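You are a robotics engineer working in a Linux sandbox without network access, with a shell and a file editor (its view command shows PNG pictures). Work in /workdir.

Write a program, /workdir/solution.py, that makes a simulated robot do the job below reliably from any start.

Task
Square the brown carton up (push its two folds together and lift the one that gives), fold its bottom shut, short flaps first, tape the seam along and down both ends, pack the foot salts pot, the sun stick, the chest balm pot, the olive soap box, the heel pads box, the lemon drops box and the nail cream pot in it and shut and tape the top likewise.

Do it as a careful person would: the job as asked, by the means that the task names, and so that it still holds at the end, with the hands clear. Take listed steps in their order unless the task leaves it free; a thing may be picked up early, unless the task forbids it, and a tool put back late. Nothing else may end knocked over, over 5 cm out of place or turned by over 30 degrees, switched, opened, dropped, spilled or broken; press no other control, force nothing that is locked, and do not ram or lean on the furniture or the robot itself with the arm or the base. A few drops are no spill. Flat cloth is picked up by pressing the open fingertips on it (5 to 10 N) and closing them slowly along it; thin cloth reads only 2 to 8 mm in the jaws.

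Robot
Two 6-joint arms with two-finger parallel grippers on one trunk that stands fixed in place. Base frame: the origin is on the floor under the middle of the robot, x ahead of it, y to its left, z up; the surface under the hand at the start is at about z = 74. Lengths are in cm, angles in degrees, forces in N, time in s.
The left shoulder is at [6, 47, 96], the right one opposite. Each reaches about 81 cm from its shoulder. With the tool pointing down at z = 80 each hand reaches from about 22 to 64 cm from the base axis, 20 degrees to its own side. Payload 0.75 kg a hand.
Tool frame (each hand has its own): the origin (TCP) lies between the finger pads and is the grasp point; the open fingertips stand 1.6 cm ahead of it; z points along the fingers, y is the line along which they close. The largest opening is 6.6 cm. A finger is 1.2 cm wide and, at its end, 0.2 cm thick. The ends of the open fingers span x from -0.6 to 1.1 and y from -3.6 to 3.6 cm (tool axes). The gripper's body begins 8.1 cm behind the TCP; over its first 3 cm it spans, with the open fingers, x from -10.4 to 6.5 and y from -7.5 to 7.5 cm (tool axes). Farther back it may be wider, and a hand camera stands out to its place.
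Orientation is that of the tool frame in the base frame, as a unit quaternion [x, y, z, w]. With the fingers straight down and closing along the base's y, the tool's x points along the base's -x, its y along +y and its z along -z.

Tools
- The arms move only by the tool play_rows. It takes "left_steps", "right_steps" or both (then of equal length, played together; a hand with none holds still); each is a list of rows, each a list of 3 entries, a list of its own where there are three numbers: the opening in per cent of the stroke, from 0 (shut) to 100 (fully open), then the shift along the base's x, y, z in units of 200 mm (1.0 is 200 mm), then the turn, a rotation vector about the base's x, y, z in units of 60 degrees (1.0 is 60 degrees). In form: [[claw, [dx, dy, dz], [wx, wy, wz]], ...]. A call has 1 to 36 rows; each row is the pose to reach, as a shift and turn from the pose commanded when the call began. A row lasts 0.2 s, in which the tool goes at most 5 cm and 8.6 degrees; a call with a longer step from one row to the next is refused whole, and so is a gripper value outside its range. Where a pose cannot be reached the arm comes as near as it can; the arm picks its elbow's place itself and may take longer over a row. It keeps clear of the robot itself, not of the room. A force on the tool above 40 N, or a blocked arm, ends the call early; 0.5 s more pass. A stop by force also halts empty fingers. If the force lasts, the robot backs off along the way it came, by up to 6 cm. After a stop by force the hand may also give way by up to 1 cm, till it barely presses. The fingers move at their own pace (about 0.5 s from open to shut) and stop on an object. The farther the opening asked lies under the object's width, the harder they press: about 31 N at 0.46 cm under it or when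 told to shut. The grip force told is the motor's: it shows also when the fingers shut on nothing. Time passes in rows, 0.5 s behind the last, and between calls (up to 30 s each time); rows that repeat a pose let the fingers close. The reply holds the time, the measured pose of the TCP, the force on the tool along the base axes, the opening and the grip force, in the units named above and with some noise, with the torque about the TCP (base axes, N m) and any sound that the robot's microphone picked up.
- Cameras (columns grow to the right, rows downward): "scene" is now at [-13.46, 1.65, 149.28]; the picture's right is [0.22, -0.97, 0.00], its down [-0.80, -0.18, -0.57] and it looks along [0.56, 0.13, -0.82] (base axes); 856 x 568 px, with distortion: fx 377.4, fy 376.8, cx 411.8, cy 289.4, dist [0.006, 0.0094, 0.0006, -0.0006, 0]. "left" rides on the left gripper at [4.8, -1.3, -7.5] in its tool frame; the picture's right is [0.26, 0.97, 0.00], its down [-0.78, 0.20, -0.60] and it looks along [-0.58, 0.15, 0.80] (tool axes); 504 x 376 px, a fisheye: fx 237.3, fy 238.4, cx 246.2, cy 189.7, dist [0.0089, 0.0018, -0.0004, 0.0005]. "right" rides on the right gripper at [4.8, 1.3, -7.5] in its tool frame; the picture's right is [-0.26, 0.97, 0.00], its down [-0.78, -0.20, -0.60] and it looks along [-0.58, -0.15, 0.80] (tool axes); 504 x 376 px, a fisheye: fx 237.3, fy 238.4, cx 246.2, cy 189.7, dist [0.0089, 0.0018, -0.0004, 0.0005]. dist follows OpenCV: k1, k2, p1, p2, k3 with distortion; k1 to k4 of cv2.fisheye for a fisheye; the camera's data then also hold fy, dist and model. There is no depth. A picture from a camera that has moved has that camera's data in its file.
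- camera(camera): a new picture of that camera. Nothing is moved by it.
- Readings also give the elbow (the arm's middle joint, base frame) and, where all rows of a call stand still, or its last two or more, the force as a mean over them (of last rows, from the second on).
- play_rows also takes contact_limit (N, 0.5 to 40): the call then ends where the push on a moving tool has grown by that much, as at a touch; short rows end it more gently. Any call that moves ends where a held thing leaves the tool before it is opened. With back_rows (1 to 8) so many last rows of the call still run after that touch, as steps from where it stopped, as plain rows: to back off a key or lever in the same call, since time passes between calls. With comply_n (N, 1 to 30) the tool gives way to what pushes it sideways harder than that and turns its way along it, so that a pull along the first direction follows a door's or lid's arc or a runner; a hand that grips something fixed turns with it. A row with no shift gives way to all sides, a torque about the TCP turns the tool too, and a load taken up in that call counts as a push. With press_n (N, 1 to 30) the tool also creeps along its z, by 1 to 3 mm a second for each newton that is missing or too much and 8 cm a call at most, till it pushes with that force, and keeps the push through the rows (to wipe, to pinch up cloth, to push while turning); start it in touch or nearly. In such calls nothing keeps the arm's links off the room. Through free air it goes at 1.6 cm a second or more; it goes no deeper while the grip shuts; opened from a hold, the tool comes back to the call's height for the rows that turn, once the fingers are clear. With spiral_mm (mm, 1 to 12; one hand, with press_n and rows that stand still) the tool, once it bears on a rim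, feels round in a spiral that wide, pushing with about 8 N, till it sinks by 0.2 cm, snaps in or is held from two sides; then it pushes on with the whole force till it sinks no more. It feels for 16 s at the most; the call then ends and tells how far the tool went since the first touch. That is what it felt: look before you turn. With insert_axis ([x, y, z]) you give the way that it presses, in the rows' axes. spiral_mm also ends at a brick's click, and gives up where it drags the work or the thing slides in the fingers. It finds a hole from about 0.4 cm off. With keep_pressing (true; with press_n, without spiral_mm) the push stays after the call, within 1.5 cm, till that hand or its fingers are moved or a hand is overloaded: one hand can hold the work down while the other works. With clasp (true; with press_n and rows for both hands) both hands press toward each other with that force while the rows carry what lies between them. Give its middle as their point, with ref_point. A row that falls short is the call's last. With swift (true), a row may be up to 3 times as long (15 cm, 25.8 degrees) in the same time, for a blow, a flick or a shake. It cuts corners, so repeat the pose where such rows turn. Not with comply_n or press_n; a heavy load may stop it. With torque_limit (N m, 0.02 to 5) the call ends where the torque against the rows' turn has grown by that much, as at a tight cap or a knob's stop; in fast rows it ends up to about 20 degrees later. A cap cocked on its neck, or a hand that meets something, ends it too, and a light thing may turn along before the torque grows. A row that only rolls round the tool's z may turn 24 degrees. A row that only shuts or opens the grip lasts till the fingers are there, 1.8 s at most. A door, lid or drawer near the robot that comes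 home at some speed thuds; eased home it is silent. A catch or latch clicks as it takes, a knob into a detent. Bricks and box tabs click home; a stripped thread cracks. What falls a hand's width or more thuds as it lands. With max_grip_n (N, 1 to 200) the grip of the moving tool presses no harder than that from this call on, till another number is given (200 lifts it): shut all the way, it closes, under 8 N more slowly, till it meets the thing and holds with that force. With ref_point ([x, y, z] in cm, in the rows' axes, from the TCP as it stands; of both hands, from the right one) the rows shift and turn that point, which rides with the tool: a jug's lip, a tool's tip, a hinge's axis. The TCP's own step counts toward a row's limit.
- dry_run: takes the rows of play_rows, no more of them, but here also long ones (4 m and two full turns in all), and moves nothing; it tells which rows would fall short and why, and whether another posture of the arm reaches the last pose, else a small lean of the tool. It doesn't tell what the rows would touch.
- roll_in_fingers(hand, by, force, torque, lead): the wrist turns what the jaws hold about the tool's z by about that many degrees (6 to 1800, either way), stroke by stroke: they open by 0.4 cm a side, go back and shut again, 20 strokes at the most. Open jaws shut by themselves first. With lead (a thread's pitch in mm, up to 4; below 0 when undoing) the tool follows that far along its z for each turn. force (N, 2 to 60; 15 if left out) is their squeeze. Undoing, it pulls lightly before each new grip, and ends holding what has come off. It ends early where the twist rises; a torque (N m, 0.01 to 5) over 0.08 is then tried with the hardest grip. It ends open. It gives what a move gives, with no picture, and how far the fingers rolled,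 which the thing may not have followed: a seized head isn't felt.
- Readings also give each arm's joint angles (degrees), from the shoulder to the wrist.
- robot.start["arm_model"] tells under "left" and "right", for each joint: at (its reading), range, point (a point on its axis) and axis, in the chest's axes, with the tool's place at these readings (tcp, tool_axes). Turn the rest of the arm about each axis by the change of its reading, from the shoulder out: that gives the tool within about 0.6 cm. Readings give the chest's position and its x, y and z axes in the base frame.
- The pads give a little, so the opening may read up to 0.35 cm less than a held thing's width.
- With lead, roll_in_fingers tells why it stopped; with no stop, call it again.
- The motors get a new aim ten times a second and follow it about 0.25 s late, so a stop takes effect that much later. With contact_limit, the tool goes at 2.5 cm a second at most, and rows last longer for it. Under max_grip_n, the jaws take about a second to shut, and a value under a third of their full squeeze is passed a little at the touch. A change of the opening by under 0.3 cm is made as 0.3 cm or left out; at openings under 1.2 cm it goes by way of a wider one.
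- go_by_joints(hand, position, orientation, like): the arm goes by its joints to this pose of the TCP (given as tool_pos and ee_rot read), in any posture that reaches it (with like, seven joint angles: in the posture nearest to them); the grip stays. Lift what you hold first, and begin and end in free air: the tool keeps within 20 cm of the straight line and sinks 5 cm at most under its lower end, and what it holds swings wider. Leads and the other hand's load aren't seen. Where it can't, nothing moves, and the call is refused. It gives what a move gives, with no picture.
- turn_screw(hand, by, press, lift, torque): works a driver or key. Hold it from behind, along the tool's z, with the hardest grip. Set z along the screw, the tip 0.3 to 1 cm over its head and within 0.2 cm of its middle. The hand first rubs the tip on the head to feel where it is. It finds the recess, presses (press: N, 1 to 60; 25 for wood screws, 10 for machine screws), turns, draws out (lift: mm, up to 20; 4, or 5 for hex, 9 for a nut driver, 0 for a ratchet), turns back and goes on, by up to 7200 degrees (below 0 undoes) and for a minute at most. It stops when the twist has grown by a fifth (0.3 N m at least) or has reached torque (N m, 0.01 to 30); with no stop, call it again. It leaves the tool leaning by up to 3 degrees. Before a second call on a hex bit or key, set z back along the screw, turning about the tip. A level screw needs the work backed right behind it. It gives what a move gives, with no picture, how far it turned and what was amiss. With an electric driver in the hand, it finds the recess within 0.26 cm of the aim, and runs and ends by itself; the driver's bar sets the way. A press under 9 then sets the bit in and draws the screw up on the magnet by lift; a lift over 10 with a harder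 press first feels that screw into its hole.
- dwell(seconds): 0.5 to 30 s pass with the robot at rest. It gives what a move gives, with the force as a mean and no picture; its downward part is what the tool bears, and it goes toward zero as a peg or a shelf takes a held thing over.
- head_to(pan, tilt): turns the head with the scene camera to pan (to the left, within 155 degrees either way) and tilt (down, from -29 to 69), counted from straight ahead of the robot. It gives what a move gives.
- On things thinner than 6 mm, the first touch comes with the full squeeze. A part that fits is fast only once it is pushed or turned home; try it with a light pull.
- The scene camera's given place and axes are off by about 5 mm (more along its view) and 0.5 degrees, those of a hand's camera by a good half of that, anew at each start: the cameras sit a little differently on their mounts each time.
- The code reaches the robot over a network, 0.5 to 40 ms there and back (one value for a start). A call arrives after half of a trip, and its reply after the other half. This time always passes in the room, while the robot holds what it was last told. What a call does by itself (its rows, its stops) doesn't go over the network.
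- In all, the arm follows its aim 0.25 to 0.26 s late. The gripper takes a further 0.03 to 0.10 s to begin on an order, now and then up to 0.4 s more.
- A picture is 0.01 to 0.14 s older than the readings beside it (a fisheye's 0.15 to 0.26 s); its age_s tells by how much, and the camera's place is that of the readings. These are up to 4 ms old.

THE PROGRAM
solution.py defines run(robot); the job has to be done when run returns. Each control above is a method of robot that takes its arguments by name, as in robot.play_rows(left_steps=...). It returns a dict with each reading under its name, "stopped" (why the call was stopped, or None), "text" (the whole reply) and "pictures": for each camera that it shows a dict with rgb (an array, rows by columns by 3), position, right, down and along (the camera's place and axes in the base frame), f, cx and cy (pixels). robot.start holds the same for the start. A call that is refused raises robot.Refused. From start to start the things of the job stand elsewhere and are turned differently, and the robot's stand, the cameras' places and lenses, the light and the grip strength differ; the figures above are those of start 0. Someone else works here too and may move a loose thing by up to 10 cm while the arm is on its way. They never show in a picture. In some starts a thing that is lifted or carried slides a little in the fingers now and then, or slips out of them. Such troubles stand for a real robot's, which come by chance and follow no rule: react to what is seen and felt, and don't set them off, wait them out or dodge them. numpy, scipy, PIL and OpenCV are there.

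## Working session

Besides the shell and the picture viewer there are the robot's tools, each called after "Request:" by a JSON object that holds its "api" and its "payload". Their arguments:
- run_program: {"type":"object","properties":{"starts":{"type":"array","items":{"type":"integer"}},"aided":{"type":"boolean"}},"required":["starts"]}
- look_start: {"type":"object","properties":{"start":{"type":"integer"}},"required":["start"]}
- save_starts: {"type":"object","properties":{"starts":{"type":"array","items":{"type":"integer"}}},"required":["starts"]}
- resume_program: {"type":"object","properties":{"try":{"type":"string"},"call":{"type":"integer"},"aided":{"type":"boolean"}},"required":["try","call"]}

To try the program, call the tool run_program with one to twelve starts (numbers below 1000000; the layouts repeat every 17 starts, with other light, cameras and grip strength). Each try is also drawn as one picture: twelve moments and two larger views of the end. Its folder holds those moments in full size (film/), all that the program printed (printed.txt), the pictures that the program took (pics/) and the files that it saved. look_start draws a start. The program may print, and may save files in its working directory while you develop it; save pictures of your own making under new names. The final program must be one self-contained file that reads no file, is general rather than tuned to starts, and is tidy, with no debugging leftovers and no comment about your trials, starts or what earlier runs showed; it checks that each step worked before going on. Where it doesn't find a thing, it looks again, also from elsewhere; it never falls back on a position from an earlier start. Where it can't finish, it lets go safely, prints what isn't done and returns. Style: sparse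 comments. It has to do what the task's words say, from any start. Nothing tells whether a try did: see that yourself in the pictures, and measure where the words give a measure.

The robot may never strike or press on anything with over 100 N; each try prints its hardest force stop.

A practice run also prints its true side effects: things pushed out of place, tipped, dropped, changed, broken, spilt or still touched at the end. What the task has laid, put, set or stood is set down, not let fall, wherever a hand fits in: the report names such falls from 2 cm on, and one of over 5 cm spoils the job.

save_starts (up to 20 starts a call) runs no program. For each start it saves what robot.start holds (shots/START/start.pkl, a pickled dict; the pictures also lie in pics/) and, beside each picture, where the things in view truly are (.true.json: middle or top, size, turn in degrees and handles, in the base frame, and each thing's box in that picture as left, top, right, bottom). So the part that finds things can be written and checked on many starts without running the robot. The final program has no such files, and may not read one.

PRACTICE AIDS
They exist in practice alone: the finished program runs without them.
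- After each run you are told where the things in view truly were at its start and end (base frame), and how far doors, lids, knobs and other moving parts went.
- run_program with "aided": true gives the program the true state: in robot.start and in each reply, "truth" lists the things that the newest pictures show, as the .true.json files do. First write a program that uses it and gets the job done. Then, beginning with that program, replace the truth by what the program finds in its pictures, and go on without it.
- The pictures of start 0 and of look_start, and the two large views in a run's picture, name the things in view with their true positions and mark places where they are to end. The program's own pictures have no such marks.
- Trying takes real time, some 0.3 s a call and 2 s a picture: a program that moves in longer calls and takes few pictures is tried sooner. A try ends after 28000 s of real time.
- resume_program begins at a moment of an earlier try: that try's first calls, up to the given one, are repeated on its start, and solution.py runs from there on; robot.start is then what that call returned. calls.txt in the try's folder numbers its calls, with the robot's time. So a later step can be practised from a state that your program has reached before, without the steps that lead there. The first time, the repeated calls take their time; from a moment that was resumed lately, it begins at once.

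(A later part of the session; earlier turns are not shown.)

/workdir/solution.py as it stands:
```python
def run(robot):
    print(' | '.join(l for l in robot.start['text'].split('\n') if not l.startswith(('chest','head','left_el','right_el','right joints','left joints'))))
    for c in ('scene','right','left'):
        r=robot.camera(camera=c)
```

View /workdir/v/a.png

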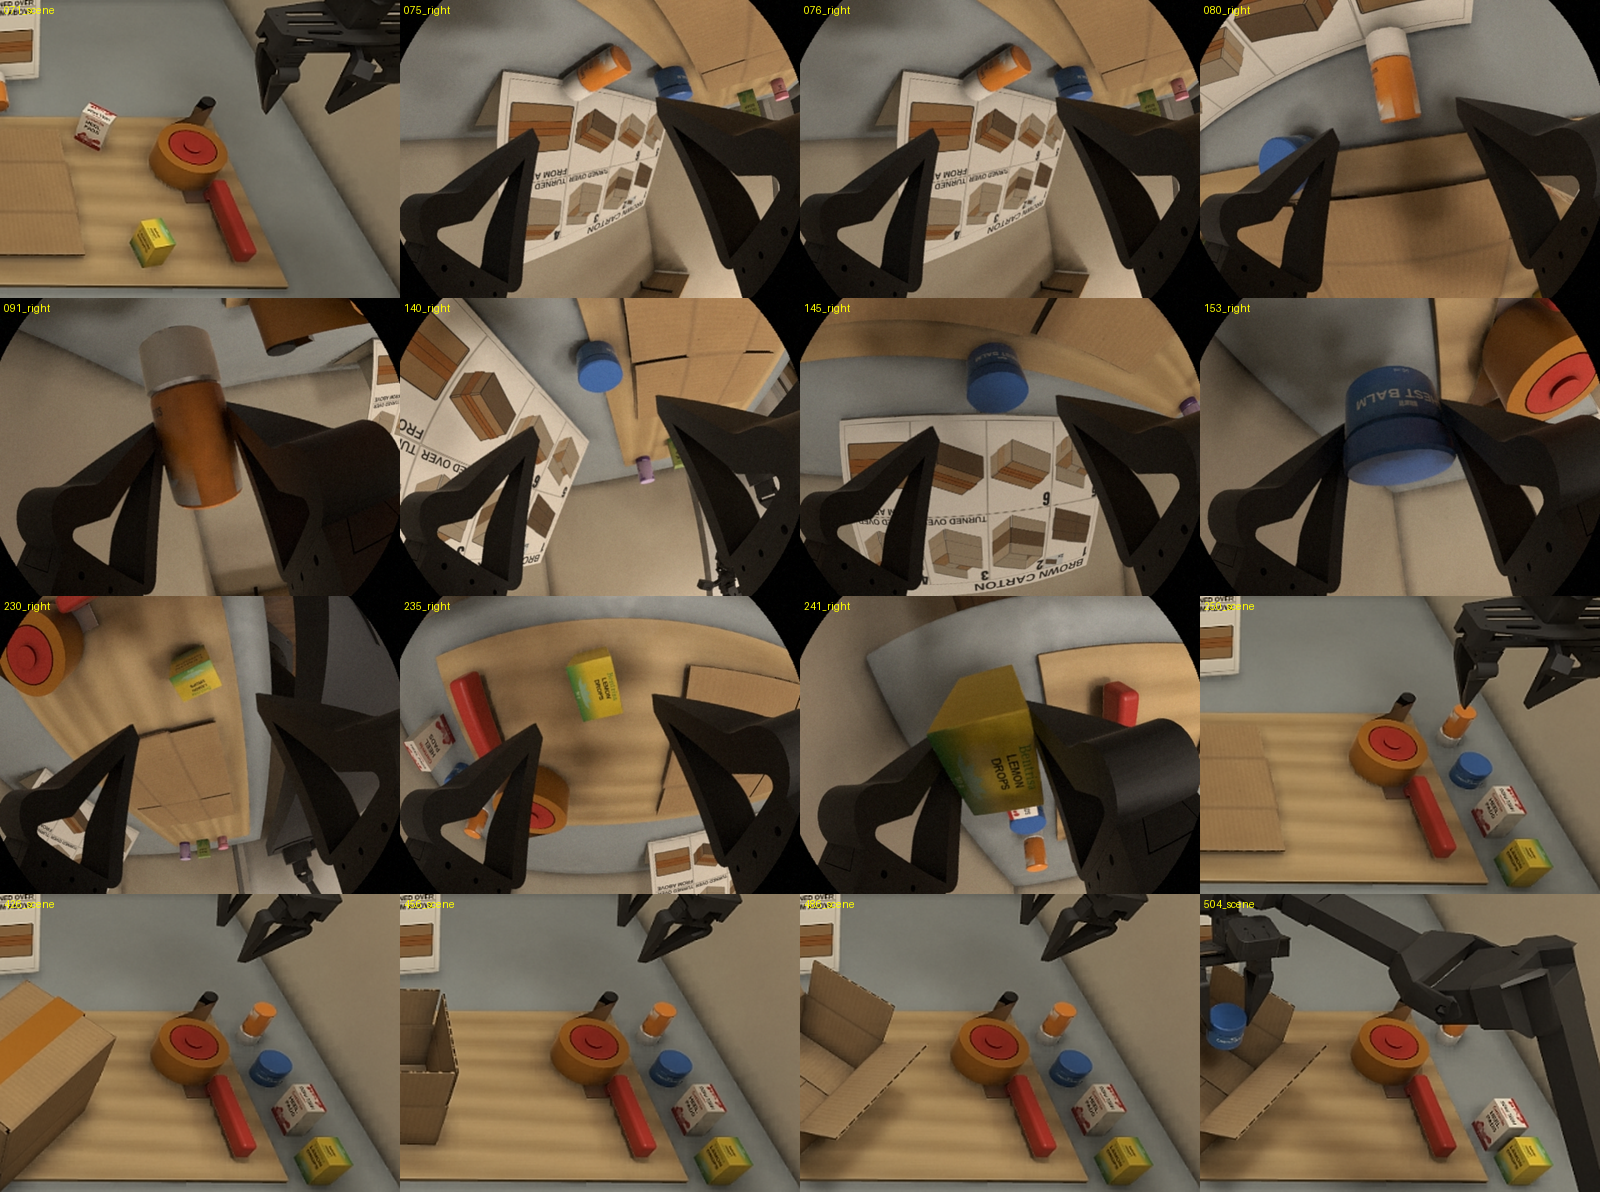

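```bash
cd /workdir && grep -H "STOP" runs/1[01]*/printed.txt | grep -v "left the tool" | cut -c6-130; ls -d runs/10[7-9]* runs/11[0-7]* | wc -l; cat src/m_job.py; sed -n 283,330p src/c_arm.py
```

```text
102_start3/printed.txt:STOP 507 stopped in row 8 (left hand): the arm was blocked (hand on the other arm); the commanded p
102_start3/printed.txt:STOP 509 stopped in row 6 (left hand): the force on the tool passed its limit at 40 N (the readings
102_start3/printed.txt:STOP 1010 stopped in row 10 (left hand): the force on the tool passed its limit at 40 N (the reading
102_start4/printed.txt:STOP 864 stopped in row 10 (left hand): the force on the tool passed its limit at 40 N (the reading
102_start5/printed.txt:STOP 234 stopped in row 3 (left hand): the force on the tool changed by as much as was asked; the c
102_start5/printed.txt:STOP 263 stopped in row 3 (left hand): the force on the tool passed its limit at 40 N (the readings
102_start5/printed.txt:STOP 264 stopped in row 8 (left hand): the force on the tool passed its limit at 42 N (the readings
102_start5/printed.txt:STOP 294 stopped in row 9 (right hand): the force on the tool passed its limit at 56 N (the reading
102_start5/printed.txt:STOP 428 stopped in row 4 (left hand): the arm was blocked (hand on the other arm); the commanded p
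102_start5/printed.txt:STOP 451 stopped in row 10 (left hand): the arm was blocked (hand on the other arm); the commanded 
102_start5/printed.txt:STOP 799 stopped in row 1 (left hand): the arm was blocked (hand on something outside); the command
102_start6/printed.txt:STOP 429 stopped in row 31 (right hand): the force on the tool changed by as much as was asked; the
104_start11/printed.txt:STOP 782 stopped in row 3 (left hand): the force on the tool passed its limit at 40 N (the readings
104_start11/printed.txt:STOP 786 stopped in row 3 (left hand): the force on the tool passed its limit at 40 N (the readings
104_start11/printed.txt:STOP 790 stopped in row 3 (left hand): the force on the tool passed its limit at 40 N (the readings
104_start5/printed.txt:STOP 241 stopped in row 11 (right hand): the force on the tool passed its limit at 66 N (the readin
104_start7/printed.txt:STOP 345 stopped in row 3 (left hand): the force on the tool passed its limit at 40 N (the readings
104_start7/printed.txt:STOP 349 stopped in row 3 (left hand): the force on the tool passed its limit at 48 N (the readings
104_start7/printed.txt:STOP 352 stopped in row 1 (left hand): the force on the tool passed its limit at 40 N (the readings
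104_start8/printed.txt:STOP 198 stopped in row 7 (right hand): the force on the tool passed its limit at 50 N (the reading
107_start10/printed.txt:STOP 392 stopped in row 23 (right hand): the force on the tool passed its limit at 53 N (the readin
107_start10/printed.txt:STOP 393 stopped in row 2 (right hand): the force on the tool passed its limit at 70 N (the reading
107_start7/printed.txt:STOP 164 stopped in row 3 (left hand): the force on the tool passed its limit at 65 N (the readings
107_start7/printed.txt:STOP 165 stopped in row 5 (left hand): the force on the tool passed its limit at 53 N (the readings
107_start7/printed.txt:STOP 167 stopped in row 3 (left hand): the force on the tool passed its limit at 51 N (the readings
109_start9/printed.txt:STOP 215 stopped in row 1 (right hand): the force on the tool passed its limit at 40 N (the reading
110_start16/printed.txt:STOP 268 stopped in row 9 (right hand): the force on the tool passed its limit at 51 N (the reading
110_start16/printed.txt:STOP 272 stopped in row 3 (right hand): the force on the tool passed its limit at 50 N (the reading
110_start16/printed.txt:STOP 274 stopped in row 4 (right hand): the force on the tool passed its limit at 50 N (the reading
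110_start16/printed.txt:STOP 275 stopped in row 8 (right hand): the force on the tool passed its limit at 40 N (the reading
110_start16/printed.txt:STOP 312 stopped in row 12 (right hand): the force on the tool passed its limit at 52 N (the readin
110_start16/printed.txt:STOP 316 stopped in row 3 (right hand): the force on the tool passed its limit at 60 N (the reading
110_start16/printed.txt:STOP 317 stopped in row 5 (right hand): the force on the tool passed its limit at 47 N (the reading
110_start16/printed.txt:STOP 318 stopped in row 10 (right hand): the force on the tool passed its limit at 40 N (the readin
110_start16/printed.txt:STOP 346 stopped in row 8 (right hand): the force on the tool passed its limit at 42 N (the reading
110_start16/printed.txt:STOP 350 stopped in row 3 (right hand): the force on the tool passed its limit at 40 N (the reading
113_start11/printed.txt:STOP 348 stopped in row 3 (left hand): the force on the tool passed its limit at 45 N (the readings
113_start11/printed.txt:STOP 352 stopped in row 3 (left hand): the force on the tool passed its limit at 40 N (the readings
113_start11/printed.txt:STOP 356 stopped in row 3 (left hand): the force on the tool passed its limit at 40 N (the readings
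113_start19/printed.txt:STOP 4419 stopped in row 10 (right hand): the force on the tool passed its limit at 63 N (the readin
113_start19/printed.txt:STOP 4420 stopped in row 3 (right hand): the force on the tool passed its limit at 49 N (the reading
34


# ---------------------------------------------------------------- the job

class Job(Packer):
    def stages(self):
        return [('finding the bench', self.get_ready), ('clearing the goods out of the way', self.clear_bench),
                ('squaring the carton up', self.square_up), ('standing it up', self.stand_up),
                ('folding and taping its bottom', self.seal), ('turning it over', self.turn_over),
                ('packing the goods', self.pack_all), ('folding and taping its top', self.seal),
                ('drawing the hands back', lambda: self.park(self.left, self.right))]

    def withdraw(self):
        """After a mishap the hands let go and draw back."""
        if self.right.load:
            self.put_gun_back()
        for arm in (self.left, self.right):
            with contextlib.suppress(Failed):
                self.let_go(arm)
                self.park(arm)

    def do(self, stage):
        """Does a stage, and after a mishap goes on with it from what is then seen. Returns the trouble that is left."""
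        for tries_left in (3, 2, 1, 0):
            try:
                stage()
                return None
            except Failed as trouble:
                with contextlib.suppress(Failed):
                    self.withdraw()
                    if self.carton and tries_left:
                        self.see_carton()
                if not tries_left or self.right.load:
                    return trouble
                print(f'Once more: {trouble}.')


def run(robot):
    job = Job(robot)
    stages = job.stages()
    for i, (_, stage) in enumerate(stages):
        trouble = job.do(stage)
        if trouble:
            print(f'Stopped, because {trouble}. Not done: {"; ".join(name for name, _ in stages[i:])}.')
            return
    print('The carton is packed, shut and taped.')

        return route(free, arm.q, goal, rising(arm.q) + rising(goal)[::-1])

    def travel(self, arm, pose, ahead=()):
        """Goes to a pose round everything that is known."""
        grip = arm.grip if pose.grip is None else pose.grip
        for wary, goal in itertools.product((True, False), self.fit_postures(arm, pose, ahead)):
            if np.abs(goal - arm.q).max() < .5 and grip == arm.grip:
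                return
            stops = self.stops_to(arm, goal, grip, wary)
            if stops:
                break
        else:
            raise Failed(f'the {arm.side} arm finds no way to {pose.p.round()}')
        way = [a + (b - a) * t for a, b in zip([arm.q] + stops, stops)
               for t in np.linspace(0, 1, math.ceil(np.abs(b - a).max() / 1.5) + 1)[1:]] or [goal]
        if np.abs(goal - arm.q).max() > 30:
            arm.bias = np.zeros(6)
        if not self.along(arm, way, grip):
            raise Failed(f'the {arm.side} arm was stopped on its way')
        if arm.adrift:
            self.hop(arm, goal)
        self.move(arm, pose)

    def along(self, arm, way, grip):
        poses, last = [], arm.q
        for q, following in zip(way, way[1:] + [None]):
            if following is not None and abs(q[4]) < STRAIGHT_WRIST:
                continue
            pose = arm.pose_at(q)._replace(grip=grip)
            if q[4] * last[4] < 0 or np.abs(q - last).max() > 14:
                if (poses and not self.move(arm, poses)) or not self.hop(arm, q):
                    return False
                poses, last = [], q
            elif following is None or abs(following[4]) < STRAIGHT_WRIST or np.abs(following - last).max() > 12 or \
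                    steps_between(arm.pose_at(last), arm.pose_at(following), 4.4, 8) > 1:
                poses, last = poses + [pose], q
        return not poses or self.move(arm, poses, speed=4.5, spin=8.1)

    def look(self, arm=None):
        camera = arm.side if arm else 'scene'
        time.sleep(PICTURE_AGE)
        view = View(self.robot.camera(camera=camera)['pictures'][camera], self.wood.get(camera))
        view.p, view.R = arm.eye(view, arm.joints) if arm else view.nudged(self.head)
        return view
```

```bash
cd /workdir && sed -n 1,400p src/b_space.py && sed -n 1,100p src/f_items.py && sed -n 40,100p src/d_fit.py
```

```text
# ---------------------------------------------------------------- clearance

TABLE, BOARD, BOOTH = 74.0, 74.9, 63
Block = namedtuple('Block', 'centre axes half')
CUBE = np.array(list(itertools.product((-1, 1), repeat=3)))
PALM = np.array([(x, y, -9.6, 1.5) for x in (-1, 1) for y in np.linspace(-5.8, 5.8, 6)] +
                [(3, 0, -9.6, 1.6), (5.1, 0, -8.4, 1.9), (-5, 0, -13.5, 1.6), (-8.4, 0, -12, 2.5), (-10, 0, -13.3, 2.5),
                 (0, 0, -13, 3.2), (0, 0, -16.5, 3.4), (0, 0, -20, 3.8)])
FINGERS = np.array([(x * (.5 + .13 * d), y * (.1 + .2 * d), TIP - d, .1 + .2 * d)
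                    for d in (.1, 1, 2, 3.2, 4.6, 6.4) for y in (1, -1) for x in (1, -1)])


def between_corners(low, high):
    return Block((vec(*low) + high) / 2, np.eye(3), (vec(*high) - low) / 2)


def furniture(middle):
    """Table, platform, the arms' feet and the booth's walls, for a booth round that y."""
    return [between_corners(*corners) for corners in (
        ((-50, -99, 0), (120, 99, TABLE)), ((-50, -99, 0), (18.8, 99, 83.3)),
        ((0, 40, 0), (13, 54, 99)), ((0, -54, 0), (13, -40, 99)),
        ((-50, middle + BOOTH - .5, 0), (120, 150, 200)), ((-50, -150, 0), (120, middle - BOOTH + .5, 200)))]


def hand_balls(pose, grip, fingers=True):
    """The hand as balls, each a row of its middle and radius."""
    balls = np.vstack([PALM, FINGERS + np.outer(np.sign(FINGERS[:, 1]), (0, grip / 2, 0, 0))]) if fingers else PALM
    return carried(balls, pose)


def carried(balls, pose):
    return np.column_stack([pose.p + balls[:, :3] @ pose.R.T, balls[:, 3]])


def padded(balls):
    """All but the fingers keep some more distance."""
    return balls + np.outer(balls[:, 3] > 1.45, (0, 0, 0, .7))


def gap(balls, blocks):
    if not blocks:
        return np.inf
    centre, axes, half = map(np.array, zip(*blocks))
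    d = np.abs((balls[:, :3] - centre[:, None]) @ axes) - half[:, None]
    return (np.sqrt((np.maximum(d, 0) ** 2).sum(2)) + np.minimum(d.max(2), 0) - balls[:, 3]).min()


def gap_between(a, b):
    return (cdist(a[:, :3], b[:, :3]) - a[:, 3:] - b[:, 3]).min()


def route(free, a, b, detour):
    """Joint postures from a to b between which the arm is free, or None. The detour is the last resort."""
    def clear(u, v):
        n = math.ceil(np.abs(v - u).max() / 2.5) + 1
        return all(free(u + (v - u) * i / n) for i in sorted(range(1, n), key=lambda i: -(i & -i)))

    def length(*way):
        return np.linalg.norm(np.diff([a, *way, b], axis=0) * (2, 2, 2, 1, 1, .5), axis=1).sum()

    if clear(a, b):
        return [b]
    rng = np.random.default_rng(0)
    spread = rng.uniform(6, 35, (500, 1)) * (1, 1, 1, 1.3, 1.3, 1.5)
    vias = a + (b - a) * rng.uniform(-.1, 1.1, (500, 1)).clip(0, 1) + rng.normal(0, spread)
    from_a, to_b = [], []
    for via in sorted(filter(free, [*vias, *detour]), key=length):
        first, second = clear(a, via), clear(via, b)
        if first and second:
            return [via, b]
        from_a += [via] * first
        to_b += [via] * second
        if min(len(from_a), len(to_b)) > 15:
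            break
    for u, v in sorted(itertools.product(from_a[:20], to_b[:20]), key=lambda pair: length(*pair)):
        if clear(u, v):
            return [u, v, b]
    way, rest = [a], [*from_a[:3], *filter(free, detour), *to_b[:3], b]
    while rest:
        reached = [i for i, via in enumerate(rest) if clear(way[-1], via)]
        if not reached:
            return None
        way, rest = way + [rest[reached[-1]]], rest[reached[-1] + 1:]
    return way[1:]


# ---------------------------------------------------------------- cameras

UNSEEN = .4


def upright(axes):
    u, _, v = np.linalg.svd(axes)
    return u @ v


def disc(radius):
    return cv2.getStructuringElement(cv2.MORPH_ELLIPSE, (2 * radius + 1,) * 2)


class View:
    def __init__(self, picture, wood=None):
        self.rgb, self.wood, self.hues = picture['rgb'], wood, {}
        self.p = vec(*picture['position'])
        self.R = upright(np.column_stack([picture[k] for k in ('right', 'down', 'along')]))
        self.focal = vec(picture['f'], picture['fy'])
        self.middle = vec(picture['cx'], picture['cy'])
        self.dist = vec(*picture['dist'])
        self.fisheye = picture['model'] == 'fisheye'
        level = np.log(cv2.GaussianBlur(self.rgb.astype(np.float32), (0, 0), .7) + 12)
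        red, green, blue = np.moveaxis(level, -1, 0)
        self.tone = np.dstack([level.mean(2), 2 * (red - green), 1.5 * (green - blue)])
        greenish = self.tone[..., 2] - self.tone[..., 1] > .45
        dark = (self.rgb.max(2) < .36 * np.percentile(self.rgb.max(2), 90)) & ~greenish
        self.clear = 1 - cv2.dilate(cv2.morphologyEx(dark.astype(np.uint8), cv2.MORPH_OPEN, disc(5)), disc(3))

    def slopes(self):
        dx, dy = (cv2.Sobel(self.tone, cv2.CV_32F, *order, scale=1 / 8) * self.clear[..., None] for order in ((1, 0), (0, 1)))
        return np.dstack([(dx * dx).sum(2), (dx * dy).sum(2), (dy * dy).sum(2)])

    def shares(self):
        return hue_maps(self, self.wood)

    def hue(self, names):
        """How far each pixel has one of these hues; where something else is in front, that is left open."""
        if names not in self.hues:
            others = sum(self.shares[name] for name in GAUDY - set(names))
            share = sum(self.shares[name] for name in names) + UNSEEN * others
            self.hues[names] = np.where(self.clear, share, np.float32(UNSEEN))
        return self.hues[names]

    def hide(self, *blocks):
        for block in blocks:
            corners = block.centre + (CUBE * block.half) @ block.axes.T
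            if ((corners - self.p) @ self.R[:, 2] > 1).all():
                cv2.fillConvexPoly(self.clear, cv2.convexHull(self.project(corners).astype(np.int32)), 0)

    def nudged(self, error):
        return self.p + error[:3], turn(error[3:]) @ self.R

    def project(self, points, eye=None):
        p, R = eye or (self.p, self.R)
        x, y, z = np.moveaxis((np.asarray(points, float) - p) @ R, -1, 0)
        k = self.dist
        if self.fisheye:
            r = np.hypot(x, y) + 1e-9
            t = np.arctan2(r, z)
            s = t * (1 + t ** 2 * (k[0] + t ** 2 * (k[1] + t ** 2 * (k[2] + t ** 2 * k[3])))) / r
            u, v = x * s, y * s
        else:
            x, y = x / np.maximum(z, 1e-3), y / np.maximum(z, 1e-3)
            r2 = np.minimum(x * x + y * y, 4)
            s = 1 + r2 * (k[0] + r2 * (k[1] + r2 * k[4]))
            u = x * s + 2 * k[2] * x * y + k[3] * (r2 + 2 * x * x)
            v = y * s + k[2] * (r2 + 2 * y * y) + 2 * k[3] * x * y
        return np.stack([u, v], -1) * self.focal + self.middle

    def rays(self, pixels):
        K = np.array([[self.focal[0], 0, self.middle[0]], [0, self.focal[1], self.middle[1]], [0, 0, 1]])
        undo = cv2.fisheye.undistortPoints if self.fisheye else cv2.undistortPoints
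        flat = undo(np.asarray(pixels, float).reshape(-1, 1, 2), K, self.dist)[:, 0]
        return np.column_stack([flat, np.ones(len(flat))]) @ self.R.T


# ---------------------------------------------------------------- finding the goods

HUES = {'blue': [(-.65, -.75), (-.9, -.95), (-1.15, -1.1)], 'purple': [(-.03, -.7), (.1, -.9), (.28, -1.2)],
        'pink': [(.38, -.4), (.6, -.55), (.42, -.66)], 'green': [(-.36, .33), (-.55, .3)],
        'yellow': [(.05, .75), (-.05, 1.05), (.15, 1.1)], 'orange': [(.65, .65), (.5, .5), (.7, .85)],
        'red': [(.65, -.15), (1, -.05), (1.4, .1)], 'white': [(-.2, -.3)],
        'grey': [(-.39, -.45)], 'wood': [(0, 0), (.1, .03), (-.1, -.08), (.25, .18)]}
GAUDY = {'blue', 'purple', 'pink', 'green', 'yellow'}


def hue_maps(view, wood):
    """How far each pixel has each hue; wood is the board's own tone for this camera."""
    tone = view.tone - wood
    like = {name: np.max([np.exp(-((tone[..., 1] - a) ** 2 + (tone[..., 2] - b) ** 2) / .035) for a, b in hues], 0)
            for name, hues in HUES.items()}
    bright = np.clip((tone[..., 0] - .25) / .15, 0, 1)
    like['white'], like['grey'] = like['white'] + like['grey'] * bright, like['grey'] * (1 - bright)
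    shaded = np.clip(-tone[..., 0] / .15, 0, 1) * np.clip((-.05 - tone[..., 1] - tone[..., 2]) / .08, 0, 1)
    like['white'], like['wood'] = like['white'] + .6 * like['wood'] * shaded, like['wood'] * (1 - .6 * shaded)
    total = sum(like.values()) + 1e-3
    return {name: (share / total).astype(np.float32) for name, share in like.items()}


def wood_tone(views, board):
    spots = np.array([(x, y, BOARD) for x in range(-12, 17, 2) for y in range(-44, 45, 2) if abs(y) > 19])
    spots = spots @ rz(board[2]).T + (*board[:2], 0)
    return np.median(np.vstack([sample(view.tone, view.project(spots))[sample(view.clear, view.project(spots)) > 0]
                                for view in views]), 0)


def sample(image, pixels, outside=0):
    flat = pixels.reshape(-1, 2).astype(np.float32)
    grid = np.resize(flat, (len(flat) // 1000 + 1, 1000, 2))
    values = cv2.remap(image, grid, None, cv2.INTER_LINEAR, borderValue=(outside,) * 3)
    return values.reshape(-1, *image.shape[2:])[:len(flat)].reshape(*pixels.shape[:-1], *image.shape[2:])


def scattered(best, spread, rng):
    """The best rows so far, and a new crowd round them that favours the first ones."""
    return np.vstack([best, best[(len(best) * rng.random(150) ** 1.5).astype(int)] + rng.normal(0, spread, (150, 6))])


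class Item:
    """A pot or a box. It is painted in bands, each (up to this share of its height, its hues)."""

    def __init__(self, name, size, mark, *bands):
        self.name, self.mark, self.round = name, mark, len(size) == 2
        self.size = vec(size[0], *size[-2:])
        self.centre = self.axes = self.lost_at = None
        self.views, self.known = [], False
        angles = np.arange(12) * 30
        ring = np.column_stack([cos(angles), sin(angles)]) if self.round else vec((1, 1), (-1, 1), (-1, -1), (1, -1))
        n = len(ring)
        self.corners = np.vstack([np.column_stack([ring, np.full(n, z)]) for z in (-1, 1)]) * self.size / 2
        one, following = np.eye(2 * n), np.roll(np.arange(n), -1)
        low, high = one[:n], one[n:]
        across = (.5,) if self.round else (.12, .5, .88)
        ups = (.08, .25, .42, .58, .75, .92) if self.round else (.08, .3, .5, .7, .92)
        spots = [((1 - u) * ((1 - t) * low[i] + t * low[k]) + u * ((1 - t) * high[i] + t * high[k]), i, u)
                 for i, k in enumerate(following) for t in across for u in ups]
        spots += [(r * cap[i] + (1 - r) * cap.mean(0), n + u, u) for u, cap in enumerate((low, high))
                  for i in range(0, n, n // 4) for r in (.3, .8)]
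        self.spots, self.spot_face, heights = map(np.array, zip(*spots))
        self.spot_band = np.searchsorted([band[0] for band in bands], heights)
        self.hues = [band[1:] for band in bands]
        self.rims = np.array([(i, k, i, n) for i, k in enumerate(following)]
                             + [(n + i, n + k, i, n + 1) for i, k in enumerate(following)]
                             + [(k, n + k, i, k) for i, k in enumerate(following)])
        sides = np.cross(self.corners[following] - self.corners[:n], Z) * self.size[2]
        cap = self.size[0] * self.size[1] * (.75 if self.round else 1)
        self.faces = np.vstack([sides, -cap * Z, cap * Z])
        self.face_middles = np.vstack([(self.corners[:n] + self.corners[n + following]) / 2, np.outer((-.5, .5), self.size * Z)])

    @property
    def tilt(self):
        return math.degrees(math.acos(min(1, abs(self.axes[2, 2]))))

    def lose(self, near):
        self.views, self.known, self.lost_at = [], False, vec(*near[:2], 77)

    def block(self):
        return Block(self.centre, self.axes, self.size / 2 * ((.9, .9, 1) if self.round else 1))

    def held(self, tool, hold):
        """The item as it would be with the tool at that pose."""
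        moved = copy.copy(self)
        moved.axes = tool.R @ hold.R.T
        moved.centre, moved.views = tool.p - moved.axes @ hold.p, []
        return moved

    def likeness(self, view, centres, axes, outline=True):
        """How well each of these poses explains a view: about 1 for the colour, and as much for the outline."""
        pixels = view.project(centres[:, None] + self.corners @ axes.transpose(0, 2, 1))
        eye = np.einsum('hi,hij->hj', view.p - centres, axes)
        distance = np.linalg.norm(eye, axis=1)
        facing = ((eye[:, None] - self.face_middles) * self.faces).sum(2) / distance[:, None]
        area = facing.clip(0)[:, self.spot_face] / np.bincount(self.spot_face)[self.spot_face]
        at, painted = self.spots @ pixels, np.zeros(area.shape)
    return normal, (strength / near) ** 3 * near / (near + .08) * weight[:, None]


def linearised(model, x, spread, reach):
    drawn = model(x)
    normal, table = map(np.vstack, zip(*(responses(d, reach) for d in drawn)))
    middles = [np.vstack([d.pixels[:, 1] for d in sketches])
               for sketches in [drawn] + [model(x + .05 * step) for step in np.diag(spread)]]
    return ((np.array(middles[1:]) - middles[0]) * normal).sum(2).T / .05, table.astype(np.float32)


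def search(model, guess, spread, reach=24):
    """The numbers, near a guess, with which the model's edges lie best on the pictures, and each piece's score."""
    rng = np.random.default_rng(0)
    guess, spread = np.asarray(guess, float), np.asarray(spread, float)
    x, one = guess, np.eye(len(guess))
    for limit, size in ((reach, 3000), (7, 400)):
        J, table = linearised(model, x, spread, limit)
        used = table.max(1) > 0
        if not used.any():
            break
        J, table = J[used], np.pad(table[used], ((0, 0), (1, 1)))
        stiffness = J.T @ J / len(J)
        crowd = rng.multivariate_normal(0 * x, np.linalg.inv(one + stiffness / (limit / 2.5) ** 2), size)
        for blur in np.repeat(np.geomspace(limit / 6, .6, 5), 2):
            soft = cv2.GaussianBlur(table, (0, 1), 2 * blur) * (1 + blur) ** .5
            at = np.clip(np.rint(2 * (crowd @ J.T + limit) + 1), 0, table.shape[1] - 1).astype(int)
            score = soft[np.arange(len(J)), at].sum(1) - .5 * ((crowd + (x - guess) / spread) ** 2).sum(1)
            best = crowd[np.argsort(-score)[:40]]
            jitter = rng.multivariate_normal(0 * x, np.linalg.inv(4 * one + stiffness / blur ** 2 * len(x)), 400)
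            crowd = np.vstack([best, best[(40 * rng.random(400) ** 2).astype(int)] + jitter])
        x = x + best[:5].mean(0) * spread
    return refine(model, x, guess, spread)


def refine(model, x, guess, spread, rounds=3):
    offsets = np.arange(-4, 4.1, .5)
    for _ in range(rounds):
        J, table = linearised(model, x, spread, 4)
        near = table * np.exp(-offsets ** 2 / 18)
        peak = near.argmax(1)
        around = table ** 2 * (np.abs(offsets - offsets[peak, None]) < 1.1)
        off = around @ offsets / (around.sum(1) + 1e-9)
        step = np.zeros(len(x))
        for _ in range(4):
            score = table[np.arange(len(table)), peak] / (1 + (off - J @ step) ** 2 / 2)
            step = np.linalg.solve(J.T * score @ J + np.eye(len(x)), J.T * score @ off - (x - guess) / spread)
        x = x + step * spread
    return x, score
```

```bash
cd /workdir && sed -n 1,22p src/i_fold.py && sed -n 84,160p src/i_fold.py && grep -n "def lift_off" -A14 src/i_fold.py && grep -n "def reopened" -A12 src/i_fold.py && grep -n "def put_in_place" -A16 src/k_turn.py && sed -n 100,112p src/d_fit.py && grep -n "def tip_at" -A4 src/a_geom.py; grep -n "def gunlog" -A14 src/dev.py; ls runs/117_start28/*.pkl
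```

```text
# ---------------------------------------------------------------- squaring and folding

FOLD_A, FOLD_B = 18.5, -3.45
RISE = ((8, 22, 10), (15, 17, 7), (25, 14, 4), (40, 10, 0), (55, 8, 0), (70, 7, 0), (85, 5, -5))
WORK = {'bottom up': vec(34.8, -12.8, 45), 'upright': vec(41.3, -12, 43)}
ACROSS, HOLDING = ((-3.3, 5.2, 5.5), (-3.3, 5.2, 3.2)), (-2.8, 5, 1.1)
DOWN_ALREADY = 74
CONVINCING = {'lying': 30, 'bottom up': 22, 'upright': 22}
WATCH = {'left': Pose(vec(34, 21, 109), rz(-80) @ ry(-10) @ DOWN, STROKE), 'right': Pose(vec(40, -37, 109), rz(90) @ ry(-10) @ DOWN, STROKE)}


def flipped(way):
    return [pose._replace(R=pose.R @ rz(180)) for pose in way]


def pinch_way(pose, grip=4.5, back=8):
    pose = pose._replace(grip=grip)
    return [shifted(pose, -back * pose.R[:, 2]), pose]


def bending_in(rest, goal):
    leave = [(goal - 15, 5.8, -1.2), (goal + 6, 6, -2), (goal + 6, 9, -2), (goal + 6, 11, -2)]
    return [(rest - 12, 12.5, -3), (rest, 7.2, -2.8), *((out, 5.8, -1.2) for out in np.linspace(rest, goal - 34, 11)), *leave]


def over_flaps(x, y, z, press=0, inward=0):
    """Shut fingers that lie slantwise across the long flaps."""
    d = -vec(sin(50), cos(50), 0)
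    return tip_at((x, y, z), frame(d * cos(19) - Z * sin(19), np.cross(d, Z)), 0, (-press * Z - inward * X, TIP * Z))


def sweeping(rest, force):
    """Steps for over_flaps that crease the far long flap, near the right hand, and pass over its edge."""
    def touch(bend, off=.2, push=0):
        s, c = sin(bend), cos(bend)
        return WIDE - 5.8 * s + off * c, -4, .9 + 5.8 * c + off * s, push * s, push * c

    arc = [touch(rest, 3), touch(rest), *(touch(bend, push=force) for bend in np.linspace(rest + 6, 84, 7))]
    return [(arc[0][0] + 3, 2, 12), *arc, arc[-1], (2.3, -4, 3.5), (2.5, -4, 6.5), (-.5, 0, 6.6), (-2.3, 4, 6.4)]


class Folder(Porter):
    def note_carton(self, carton):
        self.carton = carton
        self.body.things['carton'] = carton.block()

    def watch(self, *arms):
        """Draws these hands back to where they overlook the carton; returns their views and the head's."""
        for arm in arms:
            self.body.travel(arm, WATCH[arm.side])
        return [self.look()] + [self.look(arm) for arm in arms]

    def see_carton(self, *arms):
        """Finds the carton near where it should be; looks again, and farther round, if it doesn't show well."""
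        for within in (1, 2):
            views = self.watch(*arms or (self.left, self.right))
            carton, score = self.carton.found(views, within)  #D self.score = score
            if score > CONVINCING[carton.stance] * len(views) and carton.skew < 76:
                self.note_carton(carton)
                return views
        raise Failed('the carton is not to be made out')

    def both(self, way, **how):
        """Moves both hands; the way is a function of the arm."""
        return self.body.go(**{arm.side: way(arm) for arm in (self.left, self.right)}, **how)

    def follow(self, ways, part, **how):
        return self.body.go(**{side: way[part] for side, way in ways.items()}, **how)

    def roomiest(self, arm, ways, enough=1.2, touched=('carton',), spare=lambda way: np.inf):
        """The first of these ways that leaves the arm enough room, else the one that leaves most."""
        blocks, best, most = self.body.obstacles(*touched), None, 0
        for way in ways:
            room_left = min(enough, spare(way))
            if room_left > most:
                room_left = min(room_left, self.leeway(arm, way, blocks, most))
            if room_left > most:
                best, most = way, room_left
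        if best is None:
            raise Failed(f'the {arm.side} arm has no room at the {next(iter(touched))}')
        return best

    def beside(self, flap, way):
        """The room between a hand that works on this flap and the other flaps."""
        others = [self.carton.flap_block(other) for other in range(4) if other != flap]
        return min(gap(hand_balls(pose, pose.grip), others) for pose in filled(way))

    def approach(self, **ways):
        """Brings the hands to where their ways begin, from above if there is no plain route."""
        body = self.body
        for side, way in ways.items():
            try:
                body.travel(body.arms[side], way[0], way[1:])
            except Failed:
                body.travel(body.arms[side], shifted(way[0], 9 * Z), way)
                body.move(body.arms[side], way[0])
        body.settle(*(body.arms[side] for side in ways))
367:    def lift_off(self):
368-        """Draws the left hand away, if it lies on the long flaps."""
369-        x, y, z = (self.left.tip - self.carton.top) @ self.carton.R
370-        if math.hypot(x, y, z) < 9:
371-            self.hold_down((x, y, z + .5), (x + 1.5, y, max(z, 1) + 3), (14, 4, 12))
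372-
373-    def reopened(self):
374-        """Lets go of flaps that are not fast, and sees how they have sprung back."""
375-        self.lift_off()
376-        self.note_carton(self.carton.with_flaps((20, 45, 20, 45)))
377-        self.see_carton()
378-
379-    def make_ready_to_fold(self):
380-        """Gets the long flaps out of the short ones' way, and braces the open tube by creasing those."""
381-        self.put_in_place(roughly=True)
373:    def reopened(self):
374-        """Lets go of flaps that are not fast, and sees how they have sprung back."""
375-        self.lift_off()
376-        self.note_carton(self.carton.with_flaps((20, 45, 20, 45)))
377-        self.see_carton()
378-
379-    def make_ready_to_fold(self):
380-        """Gets the long flaps out of the short ones' way, and braces the open tube by creasing those."""
381-        self.put_in_place(roughly=True)
382-        if self.carton.flaps[[LEFT, RIGHT]].min() > DOWN_ALREADY and self.carton.flaps[[FAR, NEAR]].max() > 12:
383-            return
384-        self.set_long_flaps(4, -1.7 if self.carton.flaps[[LEFT, RIGHT]].min() < 12 else -15, 14)
385-        for flap in (LEFT, RIGHT) * 3 * (self.carton.stance == 'bottom up'):
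83:    def put_in_place(self, roughly=False):
84-        """Turns and shifts the carton to where both hands can work on it: by a long flap while it is open and empty."""
85-        for _ in range(3):
86-            carton = self.carton
87-            goal = Carton(carton.stance, *WORK[carton.stance], carton.skew, carton.flaps)
88-            off = max(math.dist(carton.place, goal.place) / 1.5, abs(carton.yaw - goal.yaw) / 2.5)
89-            by_a_flap = abs(carton.flaps[NEAR]) < 35 and carton.flaps[[LEFT, RIGHT]].min() < DOWN_ALREADY and \
90-                not any(carton.encloses(item.centre) for item in self.items)
91-            if off < (3 if roughly and by_a_flap else .6) or (off < (1 if by_a_flap else 4) and self.is_workable()):
92-                return
93-            if by_a_flap:
94-                holds = [on_flap(NEAR, carton.flaps[NEAR], lean, radius=3.3) for lean in (0, -25, 25)]
95-                self.carry(self.right, NEAR, [(hold, 0) for hold in holds + flipped(holds)], goal)
96-            else:
97-                self.clasp_and_move([goal])
98-            self.see_carton()
85:def tip_at(point, R, grip=None, push=None):
86-    return Pose(np.asarray(point, float) - TIP * R[:, 2], R, grip, push)
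87-
88-
89-def shifted(pose, by):
78:def gunlog(j,tag):
79-    r=j.body.robot; r.tag=str(tag); r.camera(camera='scene'); c=j.carton; a=j.right; h=j.gun_hold
80-    s=f'{r.n} {tag} read{fm((a.pose.p+a.pose.R@(-h.p@h.R)-c.top)@c.R)}'
81-    try:
82-        c1,n1=tbox(j.body,END)
83-        if 'left '+END+' flap' not in r.T and not ('front '+END+' flap' in r.T): raise KeyError
84-        j.tb=c1,n1
85-    except KeyError: c1,n1=getattr(j,'tb',(c.top,c.R[:,1]))
86-    if 'red tape gun' in r.T:
87-        o,G=guntrue(j.body); B=np.column_stack([np.cross(n1,Z),n1,Z]); u=G[:,0]@B; ut=G[:,0]@a.pose.R
88-        s+=f' true{fm((o-c1)@B)} lean{atan(-u[1],-u[2]):.0f} side{57*u[0]:.0f} droop{atan(ut[2],ut[0]):.0f} box{fm(((c1-c.top)@c.R)[:2])}'
89-    print(s,flaps(j.body)[:17],*j.body.sounds); j.body.sounds=[]
90-_take=Body.take
91-def take_logged(s,reply):
92-    row=[]
runs/117_start28/ck_c117.pkl
runs/117_start28/ck_c137.pkl
runs/117_start28/ck_c159.pkl
runs/117_start28/ck_c177.pkl
runs/117_start28/ck_c196.pkl
runs/117_start28/ck_c218.pkl
runs/117_start28/ck_c227.pkl
runs/117_start28/ck_c271.pkl
runs/117_start28/ck_c292.pkl
runs/117_start28/ck_c314.pkl
runs/117_start28/ck_c330.pkl
runs/117_start28/ck_c421.pkl
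runs/117_start28/ck_c455.pkl
runs/117_start28/ck_c471.pkl
runs/117_start28/ck_c489.pkl
runs/117_start28/ck_c532.pkl
runs/117_start28/ck_c574.pkl
runs/117_start28/ck_c593.pkl
runs/117_start28/ck_c616.pkl
runs/117_start28/ck_c660.pkl
runs/117_start28/ck_c704.pkl
runs/117_start28/ck_c784.pkl
runs/117_start28/ck_c803.pkl
runs/117_start28/ck_c896.pkl
runs/117_start28/ck_c92.pkl
runs/117_start28/ck_s1.pkl
runs/117_start28/ck_s2.pkl
runs/117_start28/ck_s3.pkl
runs/117_start28/ck_s4.pkl
runs/117_start28/ck_s5.pkl
runs/117_start28/ck_s6.pkl
runs/117_start28/ck_s7.pkl
runs/117_start28/ck_s8.pkl
runs/117_start28/ck_s9.pkl
runs/117_start28/forces.pkl
runs/117_start28/shots.pkl
```

```bash
cd /workdir && ls && wc -l src/* && cat mk3.py && ls runs | tail -5
```

```text
L.py
c1.py
c10.py
c11.py
c12.py
c13.py
c14.py
c15.py
c16.py
c17.py
c18.py
c19.py
c2.py
c20.py
c21.py
c22.py
c23.py
c24.py
c25.py
c26.py
c27.py
c28.py
c29.py
c3.py
c30.py
c31.py
c32.py
c33.py
c34.py
c35.py
c36.py
c37.py
c38.py
c39.py
c4.py
c40.py
c41.py
c42.py
c43.py
c44.py
c45.py
c46.py
c47.py
c48.py
c49.py
c5.py
c50.py
c51.py
c52.py
c53.py
c54.py
c55.py
c56.py
c57.py
c58.py
c59.py
c6.py
c60.py
c61.py
c62.py
c63.py
c64.py
c65.py
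c66.out
c66.py
c67.py
c7.py
c8.py
c9.py
cal62.pkl
cal62b.pkl
cd.py
cn.py
e.py
e2.py
e2_main.py
e_wall.py
ed.py
fake.py
fin.py
flapset.pkl
hd.py
lg.sh
lib0.py
mk2.py
mk3.py
mont.py
old
p.py
peek_sol.py
pics
pm.py
pm2.py
q.py
runs
shots
sl.py
solution.py
src
start0
t1.py
tools.py
unused.py
v
wrapl.py
    92 src/a_geom.py
   166 src/b_space.py
   327 src/c_arm.py
    88 src/d_fit.py
   126 src/dev.py
   164 src/e_calib.py
   228 src/f_items.py
   157 src/f_shell.py
   161 src/g_bench.py
   225 src/h_goods.py
   390 src/i_fold.py
   234 src/j_tape.py
    98 src/k_turn.py
    52 src/l_pack.py
    46 src/m_job.py
  2554 total
# the final solution.py: src/[a-y]_*.py without the fragments marked #D
import glob,re,wrapl
src=''.join(open(f).read() for f in sorted(glob.glob('src/[a-y]_*.py')))
src=re.sub(r'(?m)^ *#D .*\n','',src); src=re.sub(r'  #D .*','',src); src=re.sub(r'\n{4,}','\n\n\n',src)
open('/tmp/unwrapped.py','w').write(src); src=wrapl.wrap(src)
open('solution.py','w').write(src); compile(src,'s','exec')
120_start32
121_start35
122_start35
123_start35
124_start35
```

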